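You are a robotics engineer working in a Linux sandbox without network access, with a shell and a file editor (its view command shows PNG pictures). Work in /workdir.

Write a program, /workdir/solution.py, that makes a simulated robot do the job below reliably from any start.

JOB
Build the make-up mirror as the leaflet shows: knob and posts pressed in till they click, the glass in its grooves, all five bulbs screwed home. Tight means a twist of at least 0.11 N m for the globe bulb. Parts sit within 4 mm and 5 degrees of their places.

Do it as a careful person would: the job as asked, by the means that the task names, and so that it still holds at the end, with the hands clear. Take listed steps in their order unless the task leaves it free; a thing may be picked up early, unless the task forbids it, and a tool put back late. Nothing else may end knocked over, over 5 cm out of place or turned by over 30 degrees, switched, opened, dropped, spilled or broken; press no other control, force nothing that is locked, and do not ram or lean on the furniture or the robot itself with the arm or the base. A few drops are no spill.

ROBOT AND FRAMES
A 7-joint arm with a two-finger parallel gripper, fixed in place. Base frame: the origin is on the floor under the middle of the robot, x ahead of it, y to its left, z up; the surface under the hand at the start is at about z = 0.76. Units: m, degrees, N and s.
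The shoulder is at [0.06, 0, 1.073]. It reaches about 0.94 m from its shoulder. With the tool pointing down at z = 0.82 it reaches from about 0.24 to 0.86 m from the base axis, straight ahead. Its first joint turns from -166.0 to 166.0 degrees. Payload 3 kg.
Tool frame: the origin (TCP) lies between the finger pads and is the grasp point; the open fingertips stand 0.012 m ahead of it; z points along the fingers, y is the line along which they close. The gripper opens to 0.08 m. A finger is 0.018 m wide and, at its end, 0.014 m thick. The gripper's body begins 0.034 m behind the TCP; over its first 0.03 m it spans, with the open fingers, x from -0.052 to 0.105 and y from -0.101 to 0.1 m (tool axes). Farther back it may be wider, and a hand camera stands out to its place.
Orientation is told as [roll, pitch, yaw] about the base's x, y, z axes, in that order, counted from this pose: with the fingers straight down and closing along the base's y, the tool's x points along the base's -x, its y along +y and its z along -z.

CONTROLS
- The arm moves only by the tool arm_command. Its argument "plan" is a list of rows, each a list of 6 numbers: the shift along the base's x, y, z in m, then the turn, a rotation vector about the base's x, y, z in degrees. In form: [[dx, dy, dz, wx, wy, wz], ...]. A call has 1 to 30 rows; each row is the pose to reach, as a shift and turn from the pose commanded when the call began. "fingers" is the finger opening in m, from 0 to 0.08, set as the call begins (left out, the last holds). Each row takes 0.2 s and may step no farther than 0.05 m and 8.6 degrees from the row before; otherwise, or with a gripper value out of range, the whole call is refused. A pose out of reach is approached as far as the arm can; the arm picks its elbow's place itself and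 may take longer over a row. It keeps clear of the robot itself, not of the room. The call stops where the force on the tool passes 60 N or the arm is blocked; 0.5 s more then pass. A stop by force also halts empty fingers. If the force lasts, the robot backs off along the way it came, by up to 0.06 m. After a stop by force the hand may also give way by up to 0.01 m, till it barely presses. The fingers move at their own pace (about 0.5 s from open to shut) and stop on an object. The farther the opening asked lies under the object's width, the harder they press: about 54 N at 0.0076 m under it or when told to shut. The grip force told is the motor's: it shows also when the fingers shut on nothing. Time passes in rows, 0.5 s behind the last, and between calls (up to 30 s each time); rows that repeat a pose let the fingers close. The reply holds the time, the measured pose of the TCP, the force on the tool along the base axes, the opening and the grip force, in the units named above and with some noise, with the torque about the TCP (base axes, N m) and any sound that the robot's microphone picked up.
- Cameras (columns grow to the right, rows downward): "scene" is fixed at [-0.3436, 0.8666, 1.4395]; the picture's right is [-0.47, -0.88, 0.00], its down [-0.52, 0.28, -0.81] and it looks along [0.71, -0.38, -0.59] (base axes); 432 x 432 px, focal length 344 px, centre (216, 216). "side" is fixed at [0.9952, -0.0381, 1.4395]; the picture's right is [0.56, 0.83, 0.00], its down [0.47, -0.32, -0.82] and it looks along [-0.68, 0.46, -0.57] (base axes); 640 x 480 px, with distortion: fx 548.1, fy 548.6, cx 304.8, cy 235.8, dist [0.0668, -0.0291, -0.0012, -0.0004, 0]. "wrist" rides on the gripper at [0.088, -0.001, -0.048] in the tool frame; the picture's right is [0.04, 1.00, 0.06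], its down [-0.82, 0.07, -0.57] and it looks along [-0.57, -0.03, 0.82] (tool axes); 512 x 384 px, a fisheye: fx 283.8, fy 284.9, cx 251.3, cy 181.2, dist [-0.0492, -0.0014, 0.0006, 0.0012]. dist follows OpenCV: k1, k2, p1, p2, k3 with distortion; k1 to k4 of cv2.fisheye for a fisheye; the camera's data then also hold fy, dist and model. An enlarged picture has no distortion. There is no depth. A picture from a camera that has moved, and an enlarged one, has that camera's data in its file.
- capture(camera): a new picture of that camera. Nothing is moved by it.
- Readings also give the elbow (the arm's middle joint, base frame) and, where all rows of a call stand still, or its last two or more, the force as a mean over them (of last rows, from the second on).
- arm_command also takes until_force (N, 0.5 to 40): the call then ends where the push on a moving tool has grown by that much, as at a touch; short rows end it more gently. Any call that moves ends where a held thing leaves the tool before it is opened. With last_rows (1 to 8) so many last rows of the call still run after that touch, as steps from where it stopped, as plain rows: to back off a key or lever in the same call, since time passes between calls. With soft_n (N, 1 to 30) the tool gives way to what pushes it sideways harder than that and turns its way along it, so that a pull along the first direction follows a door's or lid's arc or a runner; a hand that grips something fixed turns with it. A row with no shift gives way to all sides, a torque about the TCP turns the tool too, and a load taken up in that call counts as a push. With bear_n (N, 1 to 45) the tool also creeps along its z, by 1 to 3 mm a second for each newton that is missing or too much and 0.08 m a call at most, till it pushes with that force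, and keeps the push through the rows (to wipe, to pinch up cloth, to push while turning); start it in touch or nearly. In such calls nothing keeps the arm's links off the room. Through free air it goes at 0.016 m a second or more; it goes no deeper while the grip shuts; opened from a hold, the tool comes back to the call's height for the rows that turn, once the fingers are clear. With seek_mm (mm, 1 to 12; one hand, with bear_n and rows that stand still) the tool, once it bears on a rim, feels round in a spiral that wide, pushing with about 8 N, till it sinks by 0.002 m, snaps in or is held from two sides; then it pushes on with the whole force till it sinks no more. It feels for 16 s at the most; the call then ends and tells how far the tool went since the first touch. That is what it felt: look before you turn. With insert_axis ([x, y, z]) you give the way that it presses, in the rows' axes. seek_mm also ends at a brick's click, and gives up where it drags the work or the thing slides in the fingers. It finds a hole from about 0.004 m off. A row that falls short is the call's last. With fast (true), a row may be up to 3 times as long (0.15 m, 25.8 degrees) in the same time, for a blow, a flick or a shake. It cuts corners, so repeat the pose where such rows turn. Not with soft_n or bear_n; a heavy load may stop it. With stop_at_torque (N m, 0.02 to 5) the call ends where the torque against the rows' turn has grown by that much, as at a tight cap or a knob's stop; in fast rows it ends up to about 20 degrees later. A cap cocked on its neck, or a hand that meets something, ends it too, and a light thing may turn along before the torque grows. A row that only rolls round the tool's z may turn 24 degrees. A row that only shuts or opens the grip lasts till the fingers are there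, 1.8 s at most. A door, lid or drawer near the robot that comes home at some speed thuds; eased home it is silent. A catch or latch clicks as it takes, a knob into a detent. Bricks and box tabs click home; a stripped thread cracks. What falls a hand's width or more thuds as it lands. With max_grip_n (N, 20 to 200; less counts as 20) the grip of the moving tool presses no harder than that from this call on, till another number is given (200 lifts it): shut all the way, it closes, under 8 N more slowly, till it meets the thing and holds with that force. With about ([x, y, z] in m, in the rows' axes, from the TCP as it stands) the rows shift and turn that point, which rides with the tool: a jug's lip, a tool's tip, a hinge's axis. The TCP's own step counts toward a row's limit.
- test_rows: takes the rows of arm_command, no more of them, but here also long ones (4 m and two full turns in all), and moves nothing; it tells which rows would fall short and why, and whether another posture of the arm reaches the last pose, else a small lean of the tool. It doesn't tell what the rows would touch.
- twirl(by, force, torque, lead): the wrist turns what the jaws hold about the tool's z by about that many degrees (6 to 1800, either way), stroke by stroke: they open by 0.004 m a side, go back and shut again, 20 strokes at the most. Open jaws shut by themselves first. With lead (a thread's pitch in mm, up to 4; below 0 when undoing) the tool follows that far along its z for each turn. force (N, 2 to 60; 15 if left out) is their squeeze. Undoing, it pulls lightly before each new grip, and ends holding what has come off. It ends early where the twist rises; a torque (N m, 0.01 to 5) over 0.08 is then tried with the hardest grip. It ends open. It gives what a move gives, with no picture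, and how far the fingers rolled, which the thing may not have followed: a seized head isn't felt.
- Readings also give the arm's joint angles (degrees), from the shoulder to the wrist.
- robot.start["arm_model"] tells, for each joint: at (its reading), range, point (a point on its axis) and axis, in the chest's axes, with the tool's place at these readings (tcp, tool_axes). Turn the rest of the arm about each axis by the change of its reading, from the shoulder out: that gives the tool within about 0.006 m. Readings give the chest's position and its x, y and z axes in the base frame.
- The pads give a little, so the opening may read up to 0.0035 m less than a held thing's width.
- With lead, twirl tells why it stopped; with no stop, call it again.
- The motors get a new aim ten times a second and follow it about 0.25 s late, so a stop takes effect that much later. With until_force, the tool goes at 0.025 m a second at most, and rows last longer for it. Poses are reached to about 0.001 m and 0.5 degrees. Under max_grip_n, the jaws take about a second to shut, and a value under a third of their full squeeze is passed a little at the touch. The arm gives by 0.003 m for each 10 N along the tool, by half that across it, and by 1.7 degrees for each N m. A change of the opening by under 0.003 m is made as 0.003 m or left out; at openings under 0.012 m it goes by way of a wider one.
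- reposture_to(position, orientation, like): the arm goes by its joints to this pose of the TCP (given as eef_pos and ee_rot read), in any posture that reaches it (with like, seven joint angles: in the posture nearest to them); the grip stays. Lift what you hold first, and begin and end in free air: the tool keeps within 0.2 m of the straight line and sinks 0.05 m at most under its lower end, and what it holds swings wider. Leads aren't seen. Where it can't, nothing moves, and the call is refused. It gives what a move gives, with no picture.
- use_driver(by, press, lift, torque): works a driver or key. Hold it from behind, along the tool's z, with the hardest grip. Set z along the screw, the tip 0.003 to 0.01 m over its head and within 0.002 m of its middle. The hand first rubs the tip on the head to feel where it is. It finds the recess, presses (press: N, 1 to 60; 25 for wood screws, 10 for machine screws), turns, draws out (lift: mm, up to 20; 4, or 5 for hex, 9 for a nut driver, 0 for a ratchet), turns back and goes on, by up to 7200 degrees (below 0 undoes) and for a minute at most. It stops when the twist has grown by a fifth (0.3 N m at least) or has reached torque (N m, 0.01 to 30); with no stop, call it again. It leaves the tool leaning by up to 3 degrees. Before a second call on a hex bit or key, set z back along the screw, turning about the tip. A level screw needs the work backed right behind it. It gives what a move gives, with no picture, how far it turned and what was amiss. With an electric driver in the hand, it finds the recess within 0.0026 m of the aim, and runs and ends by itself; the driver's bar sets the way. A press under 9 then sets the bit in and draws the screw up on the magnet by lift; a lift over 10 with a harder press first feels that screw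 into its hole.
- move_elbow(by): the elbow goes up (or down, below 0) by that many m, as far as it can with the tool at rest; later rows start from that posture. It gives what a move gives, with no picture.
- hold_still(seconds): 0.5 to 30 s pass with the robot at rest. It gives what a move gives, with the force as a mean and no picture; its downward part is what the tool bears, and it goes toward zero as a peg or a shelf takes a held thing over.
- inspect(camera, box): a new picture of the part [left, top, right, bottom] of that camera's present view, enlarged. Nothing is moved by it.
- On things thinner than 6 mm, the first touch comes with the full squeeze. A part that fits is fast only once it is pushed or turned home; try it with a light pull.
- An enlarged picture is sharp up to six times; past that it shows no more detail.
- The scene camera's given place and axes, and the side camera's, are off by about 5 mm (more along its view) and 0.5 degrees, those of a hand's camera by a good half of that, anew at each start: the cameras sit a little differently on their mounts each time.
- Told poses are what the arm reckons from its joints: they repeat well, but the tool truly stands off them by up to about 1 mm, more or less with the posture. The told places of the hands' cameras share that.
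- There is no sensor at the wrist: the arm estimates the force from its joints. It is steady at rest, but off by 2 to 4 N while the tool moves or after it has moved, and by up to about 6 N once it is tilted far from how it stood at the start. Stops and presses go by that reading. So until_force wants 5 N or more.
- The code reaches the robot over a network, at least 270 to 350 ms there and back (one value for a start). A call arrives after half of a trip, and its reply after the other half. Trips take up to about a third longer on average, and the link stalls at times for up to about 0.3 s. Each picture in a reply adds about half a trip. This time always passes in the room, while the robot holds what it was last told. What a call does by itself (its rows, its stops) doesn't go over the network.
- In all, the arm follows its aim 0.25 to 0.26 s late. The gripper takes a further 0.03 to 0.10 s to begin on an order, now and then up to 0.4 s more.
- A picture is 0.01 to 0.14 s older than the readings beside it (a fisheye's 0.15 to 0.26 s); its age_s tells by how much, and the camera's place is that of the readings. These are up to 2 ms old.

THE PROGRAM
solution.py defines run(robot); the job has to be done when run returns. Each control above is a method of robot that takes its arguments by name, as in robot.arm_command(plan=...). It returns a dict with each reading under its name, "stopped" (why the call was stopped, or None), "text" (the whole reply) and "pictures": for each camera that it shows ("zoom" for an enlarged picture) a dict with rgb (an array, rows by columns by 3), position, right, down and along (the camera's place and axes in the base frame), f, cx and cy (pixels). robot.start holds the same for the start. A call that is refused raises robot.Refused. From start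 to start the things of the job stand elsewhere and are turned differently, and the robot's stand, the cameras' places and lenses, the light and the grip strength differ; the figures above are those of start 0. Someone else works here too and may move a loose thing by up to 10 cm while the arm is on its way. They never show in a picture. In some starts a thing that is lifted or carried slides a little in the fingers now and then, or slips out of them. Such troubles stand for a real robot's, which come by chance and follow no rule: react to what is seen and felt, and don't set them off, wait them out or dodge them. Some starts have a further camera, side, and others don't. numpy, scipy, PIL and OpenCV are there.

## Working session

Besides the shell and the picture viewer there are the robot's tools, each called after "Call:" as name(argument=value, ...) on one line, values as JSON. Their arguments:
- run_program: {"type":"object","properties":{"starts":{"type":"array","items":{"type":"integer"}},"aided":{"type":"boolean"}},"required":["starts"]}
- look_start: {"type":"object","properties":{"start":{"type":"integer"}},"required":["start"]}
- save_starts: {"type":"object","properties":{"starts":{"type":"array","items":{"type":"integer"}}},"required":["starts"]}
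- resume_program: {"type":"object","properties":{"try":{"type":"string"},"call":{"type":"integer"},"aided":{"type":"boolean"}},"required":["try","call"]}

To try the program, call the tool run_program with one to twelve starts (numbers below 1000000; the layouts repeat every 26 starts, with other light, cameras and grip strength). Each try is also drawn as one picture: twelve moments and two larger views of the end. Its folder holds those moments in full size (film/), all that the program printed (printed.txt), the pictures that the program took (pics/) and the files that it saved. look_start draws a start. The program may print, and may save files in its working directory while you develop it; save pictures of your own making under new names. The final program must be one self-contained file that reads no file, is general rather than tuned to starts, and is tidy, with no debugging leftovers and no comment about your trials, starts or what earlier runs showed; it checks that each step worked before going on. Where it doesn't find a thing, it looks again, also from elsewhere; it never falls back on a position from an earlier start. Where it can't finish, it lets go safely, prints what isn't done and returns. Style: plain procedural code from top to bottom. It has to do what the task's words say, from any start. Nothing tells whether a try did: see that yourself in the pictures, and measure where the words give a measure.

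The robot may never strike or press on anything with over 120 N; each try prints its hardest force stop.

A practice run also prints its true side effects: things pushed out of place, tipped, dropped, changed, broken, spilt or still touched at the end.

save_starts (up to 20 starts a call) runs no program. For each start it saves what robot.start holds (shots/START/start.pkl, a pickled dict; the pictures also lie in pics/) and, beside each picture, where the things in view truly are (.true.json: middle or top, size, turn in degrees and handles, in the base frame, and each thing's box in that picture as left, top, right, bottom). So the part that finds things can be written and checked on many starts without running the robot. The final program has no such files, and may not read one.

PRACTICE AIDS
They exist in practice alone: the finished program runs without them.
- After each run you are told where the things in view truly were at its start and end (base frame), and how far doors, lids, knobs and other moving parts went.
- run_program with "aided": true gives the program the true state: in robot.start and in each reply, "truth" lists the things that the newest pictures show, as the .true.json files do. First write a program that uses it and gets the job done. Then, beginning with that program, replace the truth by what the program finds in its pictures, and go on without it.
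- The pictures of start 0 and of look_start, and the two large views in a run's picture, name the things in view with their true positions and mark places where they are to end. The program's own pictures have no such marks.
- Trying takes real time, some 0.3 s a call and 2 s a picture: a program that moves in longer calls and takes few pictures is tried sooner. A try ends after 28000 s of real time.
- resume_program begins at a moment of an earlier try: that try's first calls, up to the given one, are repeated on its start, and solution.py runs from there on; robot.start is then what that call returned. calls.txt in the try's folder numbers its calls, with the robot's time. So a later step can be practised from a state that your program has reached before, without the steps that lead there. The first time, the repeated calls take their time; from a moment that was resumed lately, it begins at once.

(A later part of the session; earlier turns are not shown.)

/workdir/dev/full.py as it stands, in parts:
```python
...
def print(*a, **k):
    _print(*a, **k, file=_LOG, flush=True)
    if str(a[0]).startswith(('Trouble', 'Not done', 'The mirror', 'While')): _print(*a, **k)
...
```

Call:
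run_program(starts=[48,51,54,57,58,59,60,62,63,64,66,70])

```text
start 48: the program ran to its end; ended at 2211 s after 791 calls; force stops 0; side effects: none; picture: runs/042_start48/film.png
truly, at the start (base frame, m): mirror base middle [0.36, 0.662, 0.777], turned -51.0 degrees; mirror glass middle [0.094, 0.832, 0.818], turned 37.0 degrees; bulb rail middle [0.41, 0.367, 0.775], turned -51.0 degrees; dimmer knob middle [0.18, 0.682, 0.766], turned -34.0 degrees; grooved post middle [0.273, 0.822, 0.836], turned 129.0 degrees; grooved post middle [0.497, 0.544, 0.836], turned 129.0 degrees; globe bulb middle [0.616, 0.312, 0.765], turned 168.0 degrees; globe bulb middle [0.485, 0.429, 0.788], turned -51.0 degrees; globe bulb middle [0.201, 0.537, 0.769], turned -158.0 degrees; globe bulb middle [0.657, 0.539, 0.765], turned 156.0 degrees; globe bulb middle [0.616, 0.515, 0.767], turned -142.0 degrees; face wash tube cap middle [0.666, 0.326, 0.783], turned 127.0 degrees
truly, at the end (base frame, m): mirror base middle [0.329, 0.639, 0.777], turned -52.0 degrees; mirror glass middle [0.345, 0.652, 0.847], turned -52.0 degrees; bulb rail middle [0.345, 0.651, 0.929], turned -52.0 degrees; dimmer knob middle [0.305, 0.62, 0.795], turned -112.0 degrees; grooved post middle [0.402, 0.58, 0.844], turned 128.0 degrees; grooved post middle [0.289, 0.724, 0.844], turned 128.0 degrees; globe bulb middle [0.345, 0.651, 0.962], turned 167.0 degrees; globe bulb middle [0.274, 0.742, 0.962], turned -84.0 degrees; globe bulb middle [0.31, 0.697, 0.962], turned 118.0 degrees; globe bulb middle [0.417, 0.56, 0.962], turned 7.0 degrees; globe bulb middle [0.381, 0.606, 0.962], turned 117.0 degrees
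truly, parts that move: upper vanity chest drawer slides from 0 (shut) to 150 (open) mm: 0 at the start, 0 to 0 on the way, 0 at the end; lower vanity chest drawer slides from 0 (shut) to 150 (open) mm: 0 at the start, 0 to 0 on the way, 0 at the end; swing mirror turns from -15 (shut) to 18 (open) degrees: 0 at the start, 0 to 0 on the way, 0 at the end
Trouble: the knob is not where it was
Trouble: there is no room to put the bulb down
Trouble: there is no room to put the bulb down
Trouble: there is no room to put the bulb down
The mirror is built.

start 51: the program ran to its end; ended at 1839 s after 616 calls; force stops 0; side effects: none; picture: runs/042_start51/film.png
truly, at the start (base frame, m): mirror base middle [0.427, 0.583, 0.778], turned -50.0 degrees; mirror glass middle [0.162, 0.75, 0.819], turned -25.0 degrees; bulb rail middle [0.484, 0.291, 0.776], turned -50.0 degrees; dimmer knob middle [0.127, 0.699, 0.767], turned 175.0 degrees; grooved post middle [0.338, 0.74, 0.837], turned 124.0 degrees; grooved post middle [0.567, 0.468, 0.837], turned 128.0 degrees; globe bulb middle [0.553, 0.283, 0.772], turned -139.0 degrees; globe bulb middle [0.295, 0.437, 0.772], turned 84.0 degrees; globe bulb middle [0.507, 0.412, 0.789], turned -50.0 degrees; globe bulb middle [0.76, 0.39, 0.766], turned -33.0 degrees; globe bulb middle [0.665, 0.483, 0.766], turned 136.0 degrees; teal work board middle [0.39, 0.552, 0.767], turned -50.0 degrees; face wash tube cap middle [0.742, 0.254, 0.783], turned 128.0 degrees
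truly, at the end (base frame, m): mirror base middle [0.423, 0.581, 0.778], turned -54.0 degrees; mirror glass middle [0.44, 0.594, 0.848], turned -54.0 degrees; bulb rail middle [0.439, 0.593, 0.93], turned 126.0 degrees; dimmer knob middle [0.398, 0.563, 0.796], turned -172.0 degrees; grooved post middle [0.386, 0.667, 0.844], turned 126.0 degrees; grooved post middle [0.493, 0.52, 0.844], turned 126.0 degrees; globe bulb middle [0.439, 0.593, 0.963], turned 84.0 degrees; globe bulb middle [0.405, 0.639, 0.963], turned 110.0 degrees; globe bulb middle [0.371, 0.686, 0.963], turned 118.0 degrees; globe bulb middle [0.508, 0.5, 0.963], turned 114.0 degrees; globe bulb middle [0.474, 0.546, 0.963], turned 93.0 degrees
truly, parts that move: upper vanity chest drawer slides from 0 (shut) to 150 (open) mm: 0 at the start, 0 to 0 on the way, 0 at the end; lower vanity chest drawer slides from 0 (shut) to 150 (open) mm: 0 at the start, 0 to 0 on the way, 0 at the end; swing mirror turns from -15 (shut) to 18 (open) degrees: 0 at the start, 0 to 0 on the way, 0 at the end
The mirror is built.

start 54: the program ran to its end; ended at 1935 s after 637 calls; force stops 0; side effects: none; picture: runs/042_start54/film.png
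truly, at the start (base frame, m): mirror base middle [0.329, 0.584, 0.788], turned -41.0 degrees; mirror glass middle [0.03, 0.705, 0.83], turned 6.0 degrees; bulb rail middle [0.431, 0.296, 0.786], turned -41.0 degrees; dimmer knob middle [0.154, 0.58, 0.777], turned -128.0 degrees; grooved post middle [0.214, 0.73, 0.848], turned 139.0 degrees; grooved post middle [0.488, 0.488, 0.848], turned 139.0 degrees; globe bulb middle [0.49, 0.306, 0.782], turned -163.0 degrees; globe bulb middle [0.495, 0.37, 0.799], turned -41.0 degrees; globe bulb middle [0.213, 0.486, 0.782], turned 125.0 degrees; globe bulb middle [0.585, 0.348, 0.789], turned -62.0 degrees; globe bulb middle [0.548, 0.557, 0.776], turned 136.0 degrees
truly, at the end (base frame, m): mirror base middle [0.331, 0.594, 0.788], turned -63.0 degrees; mirror glass middle [0.351, 0.605, 0.859], turned 117.0 degrees; bulb rail middle [0.35, 0.604, 0.944], turned -63.0 degrees; dimmer knob middle [0.303, 0.58, 0.806], turned -133.0 degrees; grooved post middle [0.308, 0.687, 0.856], turned -63.0 degrees; grooved post middle [0.393, 0.521, 0.856], turned 117.0 degrees; globe bulb middle [0.35, 0.604, 0.977], turned 116.0 degrees; globe bulb middle [0.296, 0.709, 0.977], turned -22.0 degrees; globe bulb middle [0.323, 0.656, 0.977], turned -106.0 degrees; globe bulb middle [0.405, 0.499, 0.977], turned -75.0 degrees; globe bulb middle [0.378, 0.551, 0.977], turned -99.0 degrees
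truly, parts that move: upper vanity chest drawer slides from 0 (shut) to 150 (open) mm: -0 at the start, -0 to -0 on the way, -0 at the end; lower vanity chest drawer slides from 0 (shut) to 150 (open) mm: 0 at the start, 0 to 0 on the way, 0 at the end; swing mirror turns from -15 (shut) to 18 (open) degrees: 0 at the start, 0 to 0 on the way, 0 at the end
The mirror is built.

start 57: the program ran to its end; ended at 2036 s after 749 calls; force stops 0; side effects: none; picture: runs/042_start57/film.png
truly, at the start (base frame, m): mirror base middle [0.297, 0.646, 0.787], turned -44.0 degrees; mirror glass middle [0.032, 0.754, 0.827], turned -92.0 degrees; bulb rail middle [0.382, 0.363, 0.785], turned -44.0 degrees; dimmer knob middle [-0.002, 0.706, 0.776], turned 67.0 degrees; grooved post middle [0.194, 0.791, 0.845], turned 46.0 degrees; grooved post middle [0.446, 0.546, 0.845], turned 136.0 degrees; globe bulb middle [0.601, 0.253, 0.775], turned -138.0 degrees; globe bulb middle [0.458, 0.369, 0.781], turned -136.0 degrees; globe bulb middle [0.211, 0.564, 0.781], turned -42.0 degrees; globe bulb middle [0.53, 0.59, 0.775], turned -173.0 degrees; globe bulb middle [0.462, 0.677, 0.775], turned 118.0 degrees
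truly, at the end (base frame, m): mirror base middle [0.292, 0.641, 0.787], turned -44.0 degrees; mirror glass middle [0.306, 0.656, 0.856], turned 135.0 degrees; bulb rail middle [0.307, 0.655, 0.937], turned 135.0 degrees; dimmer knob middle [0.271, 0.619, 0.805], turned -85.0 degrees; grooved post middle [0.243, 0.719, 0.853], turned 135.0 degrees; grooved post middle [0.371, 0.592, 0.853], turned 136.0 degrees; globe bulb middle [0.307, 0.655, 0.97], turned -112.0 degrees; globe bulb middle [0.266, 0.695, 0.97], turned 72.0 degrees; globe bulb middle [0.225, 0.735, 0.97], turned 130.0 degrees; globe bulb middle [0.347, 0.615, 0.97], turned 25.0 degrees; globe bulb middle [0.388, 0.575, 0.97], turned -159.0 degrees
truly, parts that move: upper vanity chest drawer slides from 0 (shut) to 150 (open) mm: 0 at the start, 0 to 0 on the way, 0 at the end; lower vanity chest drawer slides from 0 (shut) to 150 (open) mm: 0 at the start, 0 to 0 on the way, 0 at the end; swing mirror turns from -15 (shut) to 18 (open) degrees: 0 at the start, 0 to 0 on the way, 0 at the end
The mirror is built.

start 58: the program ran to its end; ended at 1963 s after 610 calls; force stops 0; side effects: none; picture: runs/042_start58/film.png
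truly, at the start (base frame, m): mirror base middle [0.421, 0.503, 0.79], turned -49.0 degrees; mirror glass middle [0.173, 0.643, 0.831], turned -7.0 degrees; bulb rail middle [0.484, 0.212, 0.788], turned -49.0 degrees; dimmer knob middle [0.334, 0.344, 0.779], turned 165.0 degrees; grooved post middle [0.328, 0.659, 0.849], turned 131.0 degrees; grooved post middle [0.563, 0.391, 0.849], turned 132.0 degrees; globe bulb middle [0.607, 0.218, 0.801], turned -49.0 degrees; globe bulb middle [0.667, 0.156, 0.778], turned 31.0 degrees; globe bulb middle [0.366, 0.377, 0.784], turned -118.0 degrees; globe bulb middle [0.712, 0.319, 0.784], turned 113.0 degrees; globe bulb middle [0.668, 0.413, 0.78], turned 58.0 degrees; face wash tube cap middle [0.746, 0.187, 0.796], turned 130.0 degrees
truly, at the end (base frame, m): mirror base middle [0.421, 0.501, 0.79], turned -49.0 degrees; mirror glass middle [0.437, 0.515, 0.86], turned 132.0 degrees; bulb rail middle [0.437, 0.515, 0.942], turned 132.0 degrees; dimmer knob middle [0.398, 0.481, 0.808], turned -151.0 degrees; grooved post middle [0.376, 0.584, 0.857], turned 132.0 degrees; grooved post middle [0.498, 0.447, 0.857], turned 132.0 degrees; globe bulb middle [0.36, 0.601, 0.975], turned 66.0 degrees; globe bulb middle [0.513, 0.428, 0.975], turned -126.0 degrees; globe bulb middle [0.399, 0.558, 0.975], turned -72.0 degrees; globe bulb middle [0.437, 0.515, 0.975], turned -37.0 degrees; globe bulb middle [0.475, 0.471, 0.975], turned 118.0 degrees
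truly, parts that move: upper vanity chest drawer slides from 0 (shut) to 150 (open) mm: 0 at the start, 0 to 0 on the way, 0 at the end; lower vanity chest drawer slides from 0 (shut) to 150 (open) mm: 0 at the start, 0 to 0 on the way, 0 at the end; swing mirror turns from -15 (shut) to 18 (open) degrees: 0 at the start, 0 to 0 on the way, 0 at the end
The mirror is built.

start 59: the program ran to its end; ended at 2032 s after 636 calls; force stops 0; side effects: none; picture: runs/042_start59/film.png
truly, at the start (base frame, m): mirror base middle [0.362, 0.571, 0.788], turned -48.0 degrees; mirror glass middle [0.098, 0.733, 0.83], turned -86.0 degrees; bulb rail middle [0.428, 0.272, 0.786], turned -48.0 degrees; dimmer knob middle [0.325, 0.47, 0.776], turned -18.0 degrees; grooved post middle [0.266, 0.73, 0.848], turned 132.0 degrees; grooved post middle [0.508, 0.457, 0.848], turned 132.0 degrees; globe bulb middle [0.438, 0.18, 0.781], turned -45.0 degrees; globe bulb middle [0.501, 0.338, 0.799], turned -48.0 degrees; globe bulb middle [0.449, 0.397, 0.799], turned -48.0 degrees; globe bulb middle [0.596, 0.309, 0.787], turned -111.0 degrees; globe bulb middle [0.586, 0.428, 0.781], turned 123.0 degrees; face wash tube cap middle [0.682, 0.248, 0.793], turned 130.0 degrees; face wash tube middle [0.746, 0.301, 0.778], turned 130.0 degrees
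truly, at the end (base frame, m): mirror base middle [0.358, 0.573, 0.788], turned -72.0 degrees; mirror glass middle [0.379, 0.58, 0.859], turned -72.0 degrees; bulb rail middle [0.378, 0.579, 0.944], turned 108.0 degrees; dimmer knob middle [0.328, 0.563, 0.806], turned -27.0 degrees; grooved post middle [0.35, 0.669, 0.856], turned 108.0 degrees; grooved post middle [0.407, 0.49, 0.856], turned 108.0 degrees; globe bulb middle [0.378, 0.579, 0.978], turned 3.0 degrees; globe bulb middle [0.36, 0.635, 0.978], turned 147.0 degrees; globe bulb middle [0.342, 0.692, 0.978], turned 0.0 degrees; globe bulb middle [0.396, 0.522, 0.978], turned 56.0 degrees; globe bulb middle [0.414, 0.466, 0.978], turned 68.0 degrees; face wash tube cap middle [0.682, 0.248, 0.793], turned 130.0 degrees
truly, parts that move: upper vanity chest drawer slides from 0 (shut) to 150 (open) mm: 0 at the start, 0 to 0 on the way, 0 at the end; lower vanity chest drawer slides from 0 (shut) to 150 (open) mm: 0 at the start, 0 to 0 on the way, 0 at the end; swing mirror turns from -15 (shut) to 18 (open) degrees: 0 at the start, 0 to 0 on the way, 0 at the end
The mirror is built.

start 60: the program ran to its end; ended at 1719 s after 608 calls; force stops 0; side effects: none; picture: runs/042_start60/film.png
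truly, at the start (base frame, m): mirror base middle [0.401, 0.487, 0.782], turned -56.0 degrees; mirror glass middle [0.204, 0.645, 0.821], turned 19.0 degrees; bulb rail middle [0.427, 0.201, 0.78], turned -56.0 degrees; dimmer knob middle [0.101, 0.669, 0.771], turned 110.0 degrees; grooved post middle [0.33, 0.646, 0.838], turned 127.0 degrees; grooved post middle [0.524, 0.363, 0.838], turned -56.0 degrees; globe bulb middle [0.553, 0.228, 0.776], turned 36.0 degrees; globe bulb middle [0.503, 0.254, 0.792], turned -56.0 degrees; globe bulb middle [0.58, 0.088, 0.77], turned -69.0 degrees; globe bulb middle [0.653, 0.218, 0.776], turned -58.0 degrees; globe bulb middle [0.575, 0.517, 0.77], turned 102.0 degrees
truly, at the end (base frame, m): mirror base middle [0.401, 0.492, 0.782], turned -74.0 degrees; mirror glass middle [0.421, 0.498, 0.849], turned -74.0 degrees; bulb rail middle [0.421, 0.497, 0.928], turned 106.0 degrees; dimmer knob middle [0.373, 0.484, 0.799], turned -89.0 degrees; grooved post middle [0.397, 0.582, 0.846], turned 106.0 degrees; grooved post middle [0.445, 0.413, 0.846], turned -75.0 degrees; globe bulb middle [0.451, 0.39, 0.959], turned -56.0 degrees; globe bulb middle [0.39, 0.604, 0.959], turned -7.0 degrees; globe bulb middle [0.406, 0.55, 0.959], turned -168.0 degrees; globe bulb middle [0.436, 0.443, 0.959], turned -75.0 degrees; globe bulb middle [0.421, 0.497, 0.959], turned -117.0 degrees
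truly, parts that move: upper vanity chest drawer slides from 0 (shut) to 150 (open) mm: 0 at the start, 0 to 0 on the way, 0 at the end; lower vanity chest drawer slides from 0 (shut) to 150 (open) mm: 0 at the start, 0 to 0 on the way, 0 at the end; swing mirror turns from -15 (shut) to 18 (open) degrees: 0 at the start, 0 to 0 on the way, 0 at the end
The mirror is built.

start 62: the program ran to its end; ended at 1931 s after 704 calls; force stops 0; side effects: none; picture: runs/042_start62/film.png
truly, at the start (base frame, m): mirror base middle [0.362, 0.486, 0.776], turned -45.0 degrees; mirror glass middle [0.107, 0.607, 0.815], turned -119.0 degrees; bulb rail middle [0.439, 0.209, 0.774], turned -45.0 degrees; dimmer knob middle [0.054, 0.577, 0.765], turned 60.0 degrees; grooved post middle [0.264, 0.63, 0.832], turned 135.0 degrees; grooved post middle [0.505, 0.387, 0.832], turned 135.0 degrees; globe bulb middle [0.452, 0.108, 0.766], turned 6.0 degrees; globe bulb middle [0.504, 0.275, 0.786], turned -45.0 degrees; globe bulb middle [0.185, 0.405, 0.77], turned 137.0 degrees; globe bulb middle [0.675, 0.275, 0.77], turned 23.0 degrees; globe bulb middle [0.597, 0.368, 0.77], turned -174.0 degrees; teal work board middle [0.328, 0.453, 0.765], turned -45.0 degrees
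truly, at the end (base frame, m): mirror base middle [0.362, 0.494, 0.776], turned -68.0 degrees; mirror glass middle [0.381, 0.502, 0.843], turned -68.0 degrees; bulb rail middle [0.381, 0.501, 0.922], turned 112.0 degrees; dimmer knob middle [0.335, 0.482, 0.793], turned 65.0 degrees; grooved post middle [0.348, 0.583, 0.84], turned 113.0 degrees; grooved post middle [0.414, 0.42, 0.84], turned -68.0 degrees; globe bulb middle [0.423, 0.398, 0.954], turned 72.0 degrees; globe bulb middle [0.34, 0.604, 0.954], turned -97.0 degrees; globe bulb middle [0.36, 0.552, 0.954], turned 4.0 degrees; globe bulb middle [0.402, 0.449, 0.954], turned 15.0 degrees; globe bulb middle [0.381, 0.501, 0.954], turned 72.0 degrees
truly, parts that move: upper vanity chest drawer slides from 0 (shut) to 150 (open) mm: 0 at the start, 0 to 0 on the way, 0 at the end; swing mirror turns from -15 (shut) to 18 (open) degrees: 0 at the start, 0 to 0 on the way, 0 at the end; lower vanity chest drawer slides from 0 (shut) to 150 (open) mm: 0 at the start, 0 to 0 on the way, 0 at the end
The mirror is built.

start 63: the program ran to its end; ended at 2033 s after 719 calls; force stops 0; side effects: none; picture: runs/042_start63/film.png
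truly, at the start (base frame, m): mirror base middle [0.318, 0.537, 0.778], turned -43.0 degrees; mirror glass middle [0.04, 0.656, 0.819], turned 26.0 degrees; bulb rail middle [0.41, 0.251, 0.776], turned -43.0 degrees; dimmer knob middle [0.079, 0.707, 0.767], turned 65.0 degrees; grooved post middle [0.209, 0.683, 0.837], turned 137.0 degrees; grooved post middle [0.471, 0.439, 0.837], turned 137.0 degrees; globe bulb middle [0.468, 0.097, 0.766], turned -109.0 degrees; globe bulb middle [0.475, 0.322, 0.789], turned -43.0 degrees; globe bulb middle [0.216, 0.431, 0.772], turned -131.0 degrees; globe bulb middle [0.538, 0.345, 0.772], turned 128.0 degrees; globe bulb middle [0.37, 0.673, 0.766], turned -172.0 degrees; face wash tube cap middle [0.669, 0.248, 0.783], turned 135.0 degrees; teal work board middle [0.284, 0.501, 0.766], turned -43.0 degrees; face wash tube middle [0.726, 0.304, 0.768], turned 135.0 degrees
truly, at the end (base frame, m): mirror base middle [0.314, 0.542, 0.778], turned -69.0 degrees; mirror glass middle [0.334, 0.551, 0.848], turned 112.0 degrees; bulb rail middle [0.333, 0.55, 0.931], turned 112.0 degrees; dimmer knob middle [0.285, 0.531, 0.796], turned 40.0 degrees; grooved post middle [0.3, 0.636, 0.845], turned 111.0 degrees; grooved post middle [0.367, 0.465, 0.845], turned 111.0 degrees; globe bulb middle [0.355, 0.496, 0.964], turned 87.0 degrees; globe bulb middle [0.29, 0.658, 0.964], turned -146.0 degrees; globe bulb middle [0.312, 0.604, 0.964], turned -47.0 degrees; globe bulb middle [0.376, 0.442, 0.964], turned 111.0 degrees; globe bulb middle [0.333, 0.55, 0.964], turned -56.0 degrees; face wash tube cap middle [0.669, 0.248, 0.783], turned 135.0 degrees; teal work board middle [0.284, 0.501, 0.766], turned -43.0 degrees
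truly, parts that move: upper vanity chest drawer slides from 0 (shut) to 150 (open) mm: -0 at the start, -0 to -0 on the way, -0 at the end; swing mirror turns from -15 (shut) to 18 (open) degrees: 0 at the start, 0 to 0 on the way, 0 at the end; lower vanity chest drawer slides from 0 (shut) to 150 (open) mm: 0 at the start, 0 to 0 on the way, 0 at the end
The mirror is built.

start 64: the program ran to its end; ended at 1979 s after 687 calls; force stops 0; side effects: none; picture: runs/042_start64/film.png
truly, at the start (base frame, m): mirror base middle [0.223, 0.637, 0.776], turned -44.0 degrees; mirror glass middle [-0.009, 0.775, 0.816], turned -144.0 degrees; bulb rail middle [0.308, 0.357, 0.774], turned -44.0 degrees; dimmer knob middle [-0.129, 0.74, 0.765], turned 28.0 degrees; grooved post middle [0.12, 0.781, 0.833], turned 136.0 degrees; grooved post middle [0.371, 0.539, 0.833], turned 136.0 degrees; globe bulb middle [0.4, 0.356, 0.775], turned -177.0 degrees; globe bulb middle [0.309, 0.271, 0.766], turned 63.0 degrees; globe bulb middle [0.067, 0.487, 0.764], turned 154.0 degrees; globe bulb middle [0.572, 0.477, 0.766], turned 135.0 degrees; globe bulb middle [0.304, 0.732, 0.764], turned -55.0 degrees
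truly, at the end (base frame, m): mirror base middle [0.224, 0.637, 0.776], turned -44.0 degrees; mirror glass middle [0.238, 0.652, 0.844], turned 136.0 degrees; bulb rail middle [0.238, 0.651, 0.925], turned 136.0 degrees; dimmer knob middle [0.203, 0.615, 0.793], turned -17.0 degrees; grooved post middle [0.174, 0.714, 0.841], turned -44.0 degrees; grooved post middle [0.303, 0.589, 0.841], turned 136.0 degrees; globe bulb middle [0.279, 0.612, 0.957], turned 111.0 degrees; globe bulb middle [0.319, 0.572, 0.957], turned 68.0 degrees; globe bulb middle [0.198, 0.691, 0.957], turned 112.0 degrees; globe bulb middle [0.238, 0.651, 0.957], turned -67.0 degrees; globe bulb middle [0.157, 0.73, 0.957], turned 35.0 degrees
truly, parts that move: upper vanity chest drawer slides from 0 (shut) to 150 (open) mm: 0 at the start, 0 to 0 on the way, 0 at the end; swing mirror turns from -15 (shut) to 18 (open) degrees: 0 at the start, 0 to 0 on the way, 0 at the end; lower vanity chest drawer slides from 0 (shut) to 150 (open) mm: 0 at the start, 0 to 0 on the way, 0 at the end
The mirror is built.

start 66: the simulator could not run this start; take another

start 70: the program ran to its end; ended at 1783 s after 626 calls; force stops 0; side effects: none; picture: runs/042_start70/film.png
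truly, at the start (base frame, m): mirror base middle [0.446, 0.541, 0.777], turned -48.0 degrees; mirror glass middle [0.195, 0.667, 0.819], turned -126.0 degrees; bulb rail middle [0.512, 0.242, 0.775], turned -48.0 degrees; dimmer knob middle [0.153, 0.676, 0.765], turned -49.0 degrees; grooved post middle [0.349, 0.701, 0.837], turned 132.0 degrees; grooved post middle [0.593, 0.427, 0.837], turned 132.0 degrees; globe bulb middle [0.636, 0.13, 0.764], turned 29.0 degrees; globe bulb middle [0.337, 0.384, 0.77], turned -131.0 degrees; globe bulb middle [0.291, 0.443, 0.77], turned 5.0 degrees; globe bulb middle [0.75, 0.295, 0.77], turned -86.0 degrees; globe bulb middle [0.694, 0.407, 0.77], turned 75.0 degrees; face wash tube cap middle [0.776, 0.209, 0.781], turned 128.0 degrees
truly, at the end (base frame, m): mirror base middle [0.447, 0.542, 0.777], turned -48.0 degrees; mirror glass middle [0.463, 0.557, 0.848], turned -48.0 degrees; bulb rail middle [0.463, 0.557, 0.933], turned 132.0 degrees; dimmer knob middle [0.423, 0.521, 0.795], turned -33.0 degrees; grooved post middle [0.401, 0.627, 0.845], turned 132.0 degrees; grooved post middle [0.525, 0.486, 0.845], turned 132.0 degrees; globe bulb middle [0.463, 0.557, 0.967], turned 144.0 degrees; globe bulb middle [0.383, 0.645, 0.967], turned -133.0 degrees; globe bulb middle [0.423, 0.601, 0.967], turned -138.0 degrees; globe bulb middle [0.542, 0.469, 0.967], turned -105.0 degrees; globe bulb middle [0.502, 0.513, 0.967], turned -123.0 degrees
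truly, parts that move: upper vanity chest drawer slides from 0 (shut) to 150 (open) mm: 0 at the start, 0 to 0 on the way, 0 at the end; lower vanity chest drawer slides from 0 (shut) to 150 (open) mm: 0 at the start, 0 to 0 on the way, 0 at the end; swing mirror turns from -15 (shut) to 18 (open) degrees: 0 at the start, 0 to 0 on the way, 0 at the end
The mirror is built.
```

View /workdir/runs/042_start63/film.png

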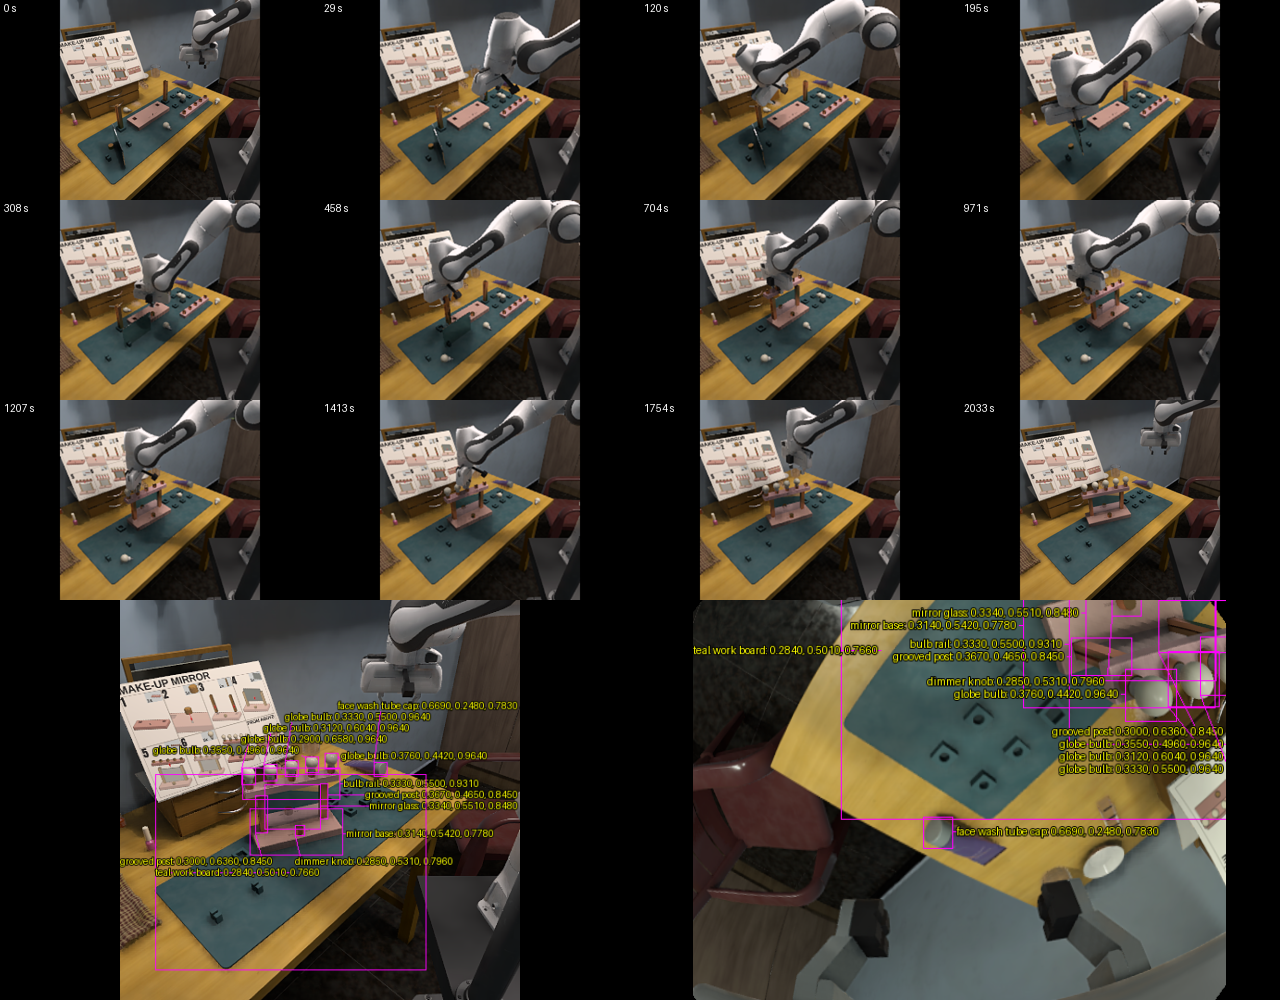

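```bash
cd /workdir; grep -v twirl runs/042_start48/dev.txt | cut -c1-170 | head -150
```

```text
   base 0.66 (np.float64(1.0167068193705133), array([ 2.35, -1.88, -1.91,  0.09, -0.08,  0.02]))
g0.69 /0.31 p0.64 p0.64 /0.29    calibrate 0.75 1.0185813425215673 [ 1.59 -1.73 -0.6   0.22 -0.01  0.03] [359.4  662.11 756.43]
g0.69 /0.31 r0.58 /0.47 p0.63 p0.63 /0.29 b0.73 b0.73 b0.64 b0.62 b0.57 /0.34 k0.74 /0.29 == survey: call 61, t 127, real 694
   grasp knob 4.5 (-125.9 -125.1 15.7 | -0.0 -0.0 43.6)
   locate knob (-125.9 -125.3 -0.1 | -0.0 -0.0 -1.4) change (0.0 -0.2 0.2 | 0.0 -0.0 -0.0) 0.76 
   grasp knob 4.5 (-125.9 -125.3 15.9 | -0.0 -0.0 103.6)
   locate knob (-125.9 -125.4 0.1 | -0.0 -0.0 -1.4) change (-0.0 -0.1 0.2 | -0.0 0.0 -0.0) 0.10 
Trouble: the knob is not where it was
== TROUBLE: call 69, t 172, real 747
   mirror (-0.2 0.2 0.0 | -0.0 0.0 -0.0) 0.65
g0.70 /0.32 r0.58 /0.47 p0.65 p0.63 /0.28 b0.79 b0.75 b0.66 b0.65 b0.62 /0.36 k0.75 /0.30 == survey: call 116, t 247, real 1025
   grasp knob 4.5 (-192.9 -149.6 15.8 | -0.0 0.0 179.5)
   locate knob (-192.2 -150.0 -0.1 | -0.0 0.0 -0.5) change (0.7 -0.4 0.1 | 0.0 0.0 0.0) 0.75 
   grasp knob 4.5 (-192.2 -150.0 15.9 | -0.0 0.0 -165.5)
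   locate knob (-192.2 -150.0 -0.0 | -0.0 0.0 -0.5) change (0.0 -0.0 0.0 | 0.0 -0.0 -0.0) 0.83 
   gripped 23.5 of 25.0 off [-0.49  0.41  0.11] [-1.4 -0.3  1. ]
== knob held: call 129, t 305, real 1069
   seat: base (0.1 -0.0 0.0 | -0.0 0.0 -0.1) 0.82
   in hand knob (-0.1 -0.3 0.0 | -0.0 0.1 -0.0) 0.92 
   on the rim at 9.4
   lowered knob (0.2 -0.1 0.7 | -0.0 -0.0 -0.1) [-2.  -0.8  1. ] 
   pressed [ 0.5  0.6 -0.2] [-4.7 -7.2 27.8] 
   seat: base (-0.4 0.7 -0.0 | -0.0 0.0 -0.0) 0.83
   offset knob (0.6 0.2 1.2 | 0.0 -0.0 0.0) 0.80 
   pressed [-0.1  0.2 -1.2] [-7.2 -5.8 29.7] snap
   offset knob (0.8 0.1 0.1 | 0.0 -0.0 0.0) 0.78 
== knob fast: call 171, t 381, real 1194
   drawing near by 40 [-99.   -99.   -99.   -99.     1.97   8.11  12.42  15.94]
   mirror (-0.3 0.5 0.0 | -0.0 0.0 -0.8) 0.68
g0.74 /0.37 r0.58 /0.46 p0.66 p0.66 /0.30 b0.80 b0.73 b0.68 b0.65 b0.65 /0.37    grasp post 1 1.4 (174.8 73.2 140.5 | 0.0 -0.1 -179.3)
   locate post 1 (174.0 72.7 0.0 | -0.1 0.3 0.8) change (-0.9 -0.6 0.6 | -0.2 0.4 0.0) 0.89 
   grasp post 1 1.4 (174.8 73.0 141.0 | -0.1 0.3 -179.2)
   locate post 1 (173.8 72.5 0.3 | -0.3 0.4 0.8) change (-0.2 -0.2 0.2 | -0.1 0.2 0.1) 0.80 
   gripped 23.0 of 23.3 off [ 0.1  -0.29  0.49] [-0.9  2.   1.1]
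== post 1 held: call 235, t 544, real 1552
   seat: base (-0.1 -0.0 -0.1 | -0.0 0.0 -0.0) 0.83
   in hand post 1 (0.4 -0.7 -0.4 | -0.1 -0.2 -0.0) 0.83 
   lowered post 1 (-0.7 -0.2 0.3 | -0.1 -0.0 -0.2) [-1.8  0.3  1.7] 
   pressed [ 0.3 -0.5 -0.9] [-2.5 -2.7 25.2] snap
   offset post 1 (-0.4 0.0 -0.4 | -0.0 0.2 0.0) 0.83 
== post 1 fast: call 261, t 584, real 1637
   grasp post 2 4.1 (-175.4 67.5 141.4 | -0.7 29.9 -178.4)
   locate post 2 (-175.8 67.6 0.2 | 0.1 0.3 0.7) change (-0.5 -0.1 -0.2 | -0.0 0.4 -0.9) 0.84 
   grasp post 2 4.2 (-174.9 67.5 141.2 | -0.3 30.3 -179.3)
   locate post 2 (-176.2 67.7 0.7 | 0.2 0.7 0.8) change (-0.4 0.1 0.5 | 0.1 0.3 0.1) 0.85 
   gripped 23.0 of 23.3 off [ 0.08 -0.78  0.26] [-2.3  2.2  1.9]
== post 2 held: call 276, t 625, real 1735
   seat: base (0.5 0.3 -0.1 | -0.0 0.0 -0.0) 0.79
   in hand post 2 (-0.6 -0.8 -0.7 | -0.1 -0.1 -0.0) 0.69 
   lowered post 2 (-0.1 0.3 0.8 | -0.0 -0.0 0.2) [-1.8  0.7  1.5] 
   pressed [ 0.3  0.1 -1.4] [-2.2 -4.2 27.4] snap
   offset post 2 (-0.5 -0.0 -0.1 | -0.2 0.1 0.1) 0.77 
== post 2 fast: call 302, t 665, real 1795
   grasp glass 3.9 (-291.7 -56.1 108.8 | 20.0 -0.3 -90.7)
   locate glass (-291.5 -65.7 -0.4 | -0.0 0.0 89.3) change (-0.6 -0.4 -0.1 | -0.0 0.0 0.1) 0.95 
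   grasp glass 3.8 (-291.4 -56.7 108.6 | 20.0 -0.2 -90.7)
   locate glass (-291.4 -65.5 -1.2 | -0.0 0.0 89.3) change (0.2 -0.1 -0.8 | -0.0 -0.0 -0.1) 0.83 
   gripped 3.9 of 3.9 off [-0.7  -0.07  0.34] [-0.9 -0.6  2.1]
== glass held: call 318, t 709, real 1860
   seat: post 1 (-0.2 0.2 -0.0 | 0.1 0.1 0.2) 0.82
   seat: post 2 (0.3 0.4 -0.0 | 0.1 -0.1 0.1) 0.86
   in hand glass (2.6 0.3 -0.1 | 0.1 -1.2 0.2) 0.71 
   lowered glass (0.8 -0.2 128.7 | -0.0 0.2 0.0) [-0.5 -0.5 -0.5] 
   on the rim at 131.1
   lowered glass (-0.2 0.0 -1.0 | 0.1 -0.1 0.1) [ 0.8 -0.3  1.2] 
   offset glass (-1.3 -1.0 0.8 | 0.5 0.1 -0.0) 0.91 
== glass fast: call 350, t 771, real 1957
   grasp rail 4.5 (206.0 -102.0 14.6 | -0.0 0.0 0.8)
   locate rail (258.2 -101.0 0.2 | -0.0 0.0 0.8) change (0.2 0.2 0.1 | 0.0 0.0 -0.0) 0.90 
   grasp rail 4.4 (310.2 -100.3 14.7 | -0.0 0.0 -179.2)
   locate rail (258.4 -100.9 -0.2 | -0.0 0.0 0.8) change (0.2 0.1 -0.4 | 0.0 -0.0 -0.0) 0.89 
   gripped 40.7 of 40.5 off [-0.08 -0.21  0.01] [-1.  -1.3  2.2]
== rail held: call 363, t 813, real 2000
   seat: post 1 (-0.0 -0.3 0.0 | -0.0 0.1 -0.1) 0.68
   seat: post 2 (-0.2 0.2 -0.0 | 0.2 0.1 0.3) 0.86
   in hand rail (0.6 -0.6 0.3 | 0.1 -0.3 0.1) 0.86 
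   lowered rail (0.1 0.8 -0.2 | 0.1 0.1 0.0) [-2.3 -1.3  1.8] 
   pressed [-0.1  0.4  0. ] [-4.4 -2.3 16.7] 
   offset rail (-0.4 0.6 -0.5 | -0.0 -0.0 0.2) 0.89 
== rail fast: call 388, t 853, real 2063
   grasp bulb 2 2.1 (256.0 -5.9 40.6 | 7.3 6.8 132.7)
   locate bulb 2 (257.0 -6.1 42.1 | 0.1 1.2 53.4) change (0.4 -1.0 1.4 | 3.4 0.2 -0.1) 0.89 
   grasp bulb 2 2.1 (257.0 -6.1 42.1 | 2.9 -9.6 16.8)
   locate bulb 2 (255.7 -5.7 41.1 | -0.0 -0.3 56.2) change (-0.4 1.3 -1.1 | -1.3 -0.8 2.8) 0.83 
   gripped 33.4 of 34.2 off [ 0.36 -0.29 -0.45] [-1.3  1.2  3.3]
== bulb 2 held: call 402, t 903, real 2110
   seat: rail (-1.6 -0.2 -0.1 | -0.0 0.0 0.1) 0.86
   in hand bulb 2 (0.2 0.1 -0.6 | 0.6 0.1 -0.4) 0.89 
   rail (0.3 0.4 -0.2 | -0.0 -0.0 0.1) 0.85
   felt (0, 0) (0.0 -0.0 0.2 | -0.0 0.1 0.1) [-1.5 -1.7  2.3]
   seat: rail (-0.3 -0.3 -0.1 | -0.0 0.0 -0.2) 0.85
   offset bulb 2 (0.7 0.9 0.4 | -0.8 0.4 -0.0) 0.93 
== bulb 2 in socket: call 427, t 948, real 2155
   rail (-0.1 0.6 0.2 | -0.0 -0.0 0.2) 0.81
   offset bulb 2 (0.3 -0.1 0.4 | 0.7 0.3 -0.0) 0.84 
== bulb 2 fast: call 457, t 1101, real 2318
   grasp bulb 1 4.6 (3.3 -151.1 17.2 | -19.7 3.5 79.9)
   locate bulb 1 (3.9 -151.5 18.5 | -56.7 11.4 76.1) change (-1.3 -0.7 0.3 | 1.1 -3.3 -2.5) 0.88 
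   grasp bulb 1 4.2 (3.9 -151.5 18.5 | -19.6 3.9 78.7)
   locate bulb 1 (3.6 -151.2 17.5 | -57.4 11.1 76.2) change (0.9 0.4 -0.3 | -0.3 0.6 -0.0) 0.86 
   gripped 33.4 of 34.2 off [ 0.06 -0.33 -0.08] [-2.5  0.3 -1.3]
== bulb 1 held: call 469, t 1147, real 2369
   seat: rail (0.6 0.4 0.2 | 0.0 0.0 -0.0) 0.84
   in hand bulb 1 (1.0 0.0 -0.1 | 0.0 3.0 2.5) 0.82 
   rail (-0.2 -0.2 -0.2 | -0.0 -0.0 -0.1) 0.85
   felt (0, 0) (-0.2 0.5 0.3 | -0.1 0.0 -0.1) [-3.   0.5  0.1]
   seat: rail (0.6 -0.2 0.1 | 0.0 0.0 0.1) 0.93
   offset bulb 1 (0.5 0.7 0.7 | -0.9 0.5 0.0) 0.92 
== bulb 1 in socket: call 491, t 1186, real 2410
   rail (-0.1 0.1 0.2 | 0.0 -0.0 0.1) 0.86
   offset bulb 1 (0.3 -0.1 0.4 | 0.8 0.2 0.0) 0.85 
== bulb 1 fast: call 520, t 1331, real 2574
   grasp bulb 4 5.3 (436.0 16.8 13.2 | 16.9 24.8 -34.3)
   locate bulb 4 (434.8 17.4 11.4 | 41.8 59.8 -34.1) change (-0.7 -0.2 0.4 | 0.7 2.2 0.1) 0.85 
   grasp bulb 4 5.3 (434.8 17.4 11.4 | 17.2 24.6 -35.0)
   locate bulb 4 (434.8 17.6 11.0 | 41.8 59.9 -33.7) change (0.3 0.2 -0.2 | -0.0 0.1 0.4) 0.87 
   gripped 33.4 of 34.2 off [ 0.05  0.3  -0.07] [-1.9 -0.6 -0.5]
== bulb 4 held: call 534, t 1380, real 2626
   seat: rail (0.3 -0.1 0.1 | 0.0 -0.0 0.0) 0.92
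   in hand bulb 4 (-0.2 0.4 -0.1 | 0.3 -0.6 0.1) 0.84 
   rail (0.0 0.0 -0.1 | -0.0 -0.0 0.0) 0.83
   felt (0, 0) (0.3 0.4 0.6 | 0.1 0.1 -0.2) [-1.3 -0.7  1.2]
   seat: rail (0.1 -0.4 0.1 | -0.0 -0.0 -0.0) 0.92
   offset bulb 4 (0.5 0.6 0.5 | -0.8 0.6 0.0) 0.94 
== bulb 4 in socket: call 561, t 1431, real 2678
   rail (0.1 -0.1 0.2 | -0.0 -0.0 0.2) 0.85
   offset bulb 4 (0.3 -0.1 0.4 | 0.7 0.3 0.0) 0.88 
== bulb 4 fast: call 590, t 1586, real 2831
   grasp bulb 3 13.6 (270.0 156.3 16.8 | 0.0 -0.0 78.5)
   locate bulb 3 (269.9 156.9 11.6 | -85.3 -0.5 90.7) change (-0.6 0.1 0.7 | -1.7 3.4 0.1) 0.84 
   grasp bulb 3 13.2 (269.9 156.9 11.6 | 0.0 -0.0 90.3)
   locate bulb 3 (270.0 156.8 11.5 | -85.5 -0.4 87.1) change (0.1 -0.1 -0.1 | 0.1 0.3 -3.6) 0.88 
   gripped 33.4 of 34.2 off [-0.15 -0.06 -0.46] [ 0.4 -1.1  2. ]
== bulb 3 held: call 602, t 1627, real 2876
Trouble: there is no room to put the bulb down
== TROUBLE: call 602, t 1627, real 2876
== bulb 3 held: call 604, t 1632, real 2881
Trouble: there is no room to put the bulb down
== TROUBLE: call 604, t 1632, real 2881
   mirror (-0.5 0.7 0.0 | -0.0 -0.0 -0.4) 0.47
b0.54 /0.36 == survey: call 649, t 1704, real 2979
== bulb 3 held: call 649, t 1704, real 2979
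Trouble: there is no room to put the bulb down
== TROUBLE: call 649, t 1704, real 2979
   setting aside bulb 3 (269.5 158.0 11.5 | -85.5 -1.0 87.4) to (256.8 -91.7 16.9 | -71.0 -0.8 87.4)
   in hand bulb 3 (0.5 0.1 0.2 | -0.3 -0.2 -0.0) 0.79 
   lowered bulb 3 (0.1 -0.5 -0.4 | 0.1 -0.2 -0.2) [-1.  -0.2  1.7] 
   locate bulb 3 (257.2 -92.6 17.2 | -69.6 -19.0 102.1) change (-0.7 0.3 -0.5 | 0.2 1.3 0.1) 0.91 
== bulb 3 aside: call 660, t 1746, real 3018
   grasp bulb 3 5.0 (257.2 -92.6 17.2 | -9.6 -2.6 105.3)
```

```bash
cd /workdir && cat > dev/marg.py <<'E'
import sys,glob,re
for r in sorted(sum((glob.glob('/workdir/runs/%s_*'%a) for a in sys.argv[1:]),[])):
    try: L=open(r+'/dev.txt').read().splitlines()
    except OSError: continue
    out=[]; last=''
    for l in L:
        m=re.match(r'\s+(locate|in hand|seat:|offset|rail|mirror|clips) ?([a-z]* ?\d?) ?\(.*\) (\d\.\d\d)',l)
        if m and float(m[3])<{'seat:':.62,'rail':.62,'mirror':.45}.get(m[1],.55): out.append('%s %s %s'%(m[1],m[2].strip(),m[3]))
        if m: last=m[2].strip()
        if m and m[1]=='in hand':
            v=[float(x) for x in re.findall(r'-?\d+\.\d',l[l.index('('):l.index(')')])]
            if max(map(abs,v[:3]))>4 or max(map(abs,v[3:5]))>7: out.append('slid %s %s'%(last,v[:5]))
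        if m and m[1]=='offset':
            v=[float(x) for x in re.findall(r'-?\d+\.\d',l[l.index('('):l.index(')')])]
            if v[2]>2 or max(map(abs,v[:2]))>2.5: out.append('off %s %s'%(last,v[:3]))
        if 'on the rim' in l: out.append('rim:'+last)
        if 'felt (' in l and 'felt (0, 0)' not in l: out.append('felt')
        m=re.search(r'share (-?\d\.\d+)',l)
        if m and float(m[1])<.4: out.append('share'+m[1])
        m=re.search(r'grasp (\w+ ?\d?) (\d+\.\d) ',l)
        if m and float(m[2])>18: out.append('cost %s %s'%(m[1],m[2]))
        if 'setting aside' in l: out.append('aside:'+l.split('aside ')[1].split(' (')[0])
        if 'rocking' in l: out.append('rock')
        if 'refused' in l: out.append('refused')
        if l.startswith('Trouble'): out.append('T:'+l[9:40])
        for k,a,b in re.findall(r'([grpbk])(\d\.\d\d) /(\d\.\d\d)',l):
            if float(a)-float(b)<.08 or float(a)<.45: out.append('det %s%s/%s'%(k,a,b))
    print(r.split('/')[-1],'; '.join(out))
E
python dev/marg.py 042 035
```

```text
035_start20 det r0.48/0.41; felt; rail  0.57; off bulb 5 [-0.1, -0.0, 2.2]; rail  0.54
035_start21 felt; T:the fingers met something besid
035_start22 rim:knob; rim:glass; T:there is no room over the bulb; T:there is no room over the bulb; T:there is no room over the bulb; T:there is no room over the bulb; T:there is no room over the bulb; T:there is no room over the bulb
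035_start23 rim:knob; off knob [1.0, 0.4, 2.4]
035_start24 rim:knob; T:the arm was stopped on its way
035_start25 rim:knob; T:the fingers met something besid
035_start45 rim:knob
042_start48 locate knob 0.10; T:the knob is not where it was; rim:knob; rim:glass; T:there is no room to put the bul; T:there is no room to put the bul; T:there is no room to put the bul; aside:bulb 3; rail  0.15
042_start51 rim:knob
042_start54 off bulb 1 [-0.2, 1.6, 2.2]; off bulb 4 [-0.1, 1.2, 2.2]; off bulb 5 [-0.4, 1.0, 2.2]; rail  0.26; off bulb 2 [5.9, 0.1, 2.4]
042_start57 aside:glass; rock; slid post 2 [-9.2, 0.5, -3.8, 0.1, 4.1]; rock; rail  0.42
042_start58 off bulb 1 [-0.4, 1.2, 2.1]; off bulb 3 [0.1, 1.0, 2.2]; off bulb 4 [-0.7, 0.9, 2.1]
042_start59 rim:knob
042_start60 off knob [0.9, 0.6, 2.1]
042_start62 aside:glass; rim:knob; rail  0.49
042_start63 aside:glass; clips  0.47; aside:bulb 5; cost bulb 5 18.2; cost bulb 5 23.3; off bulb 3 [5.1, 0.5, 2.0]
042_start64 rim:knob; aside:bulb 5; rail  0.16
042_start70 aside:glass; clips  0.50
```

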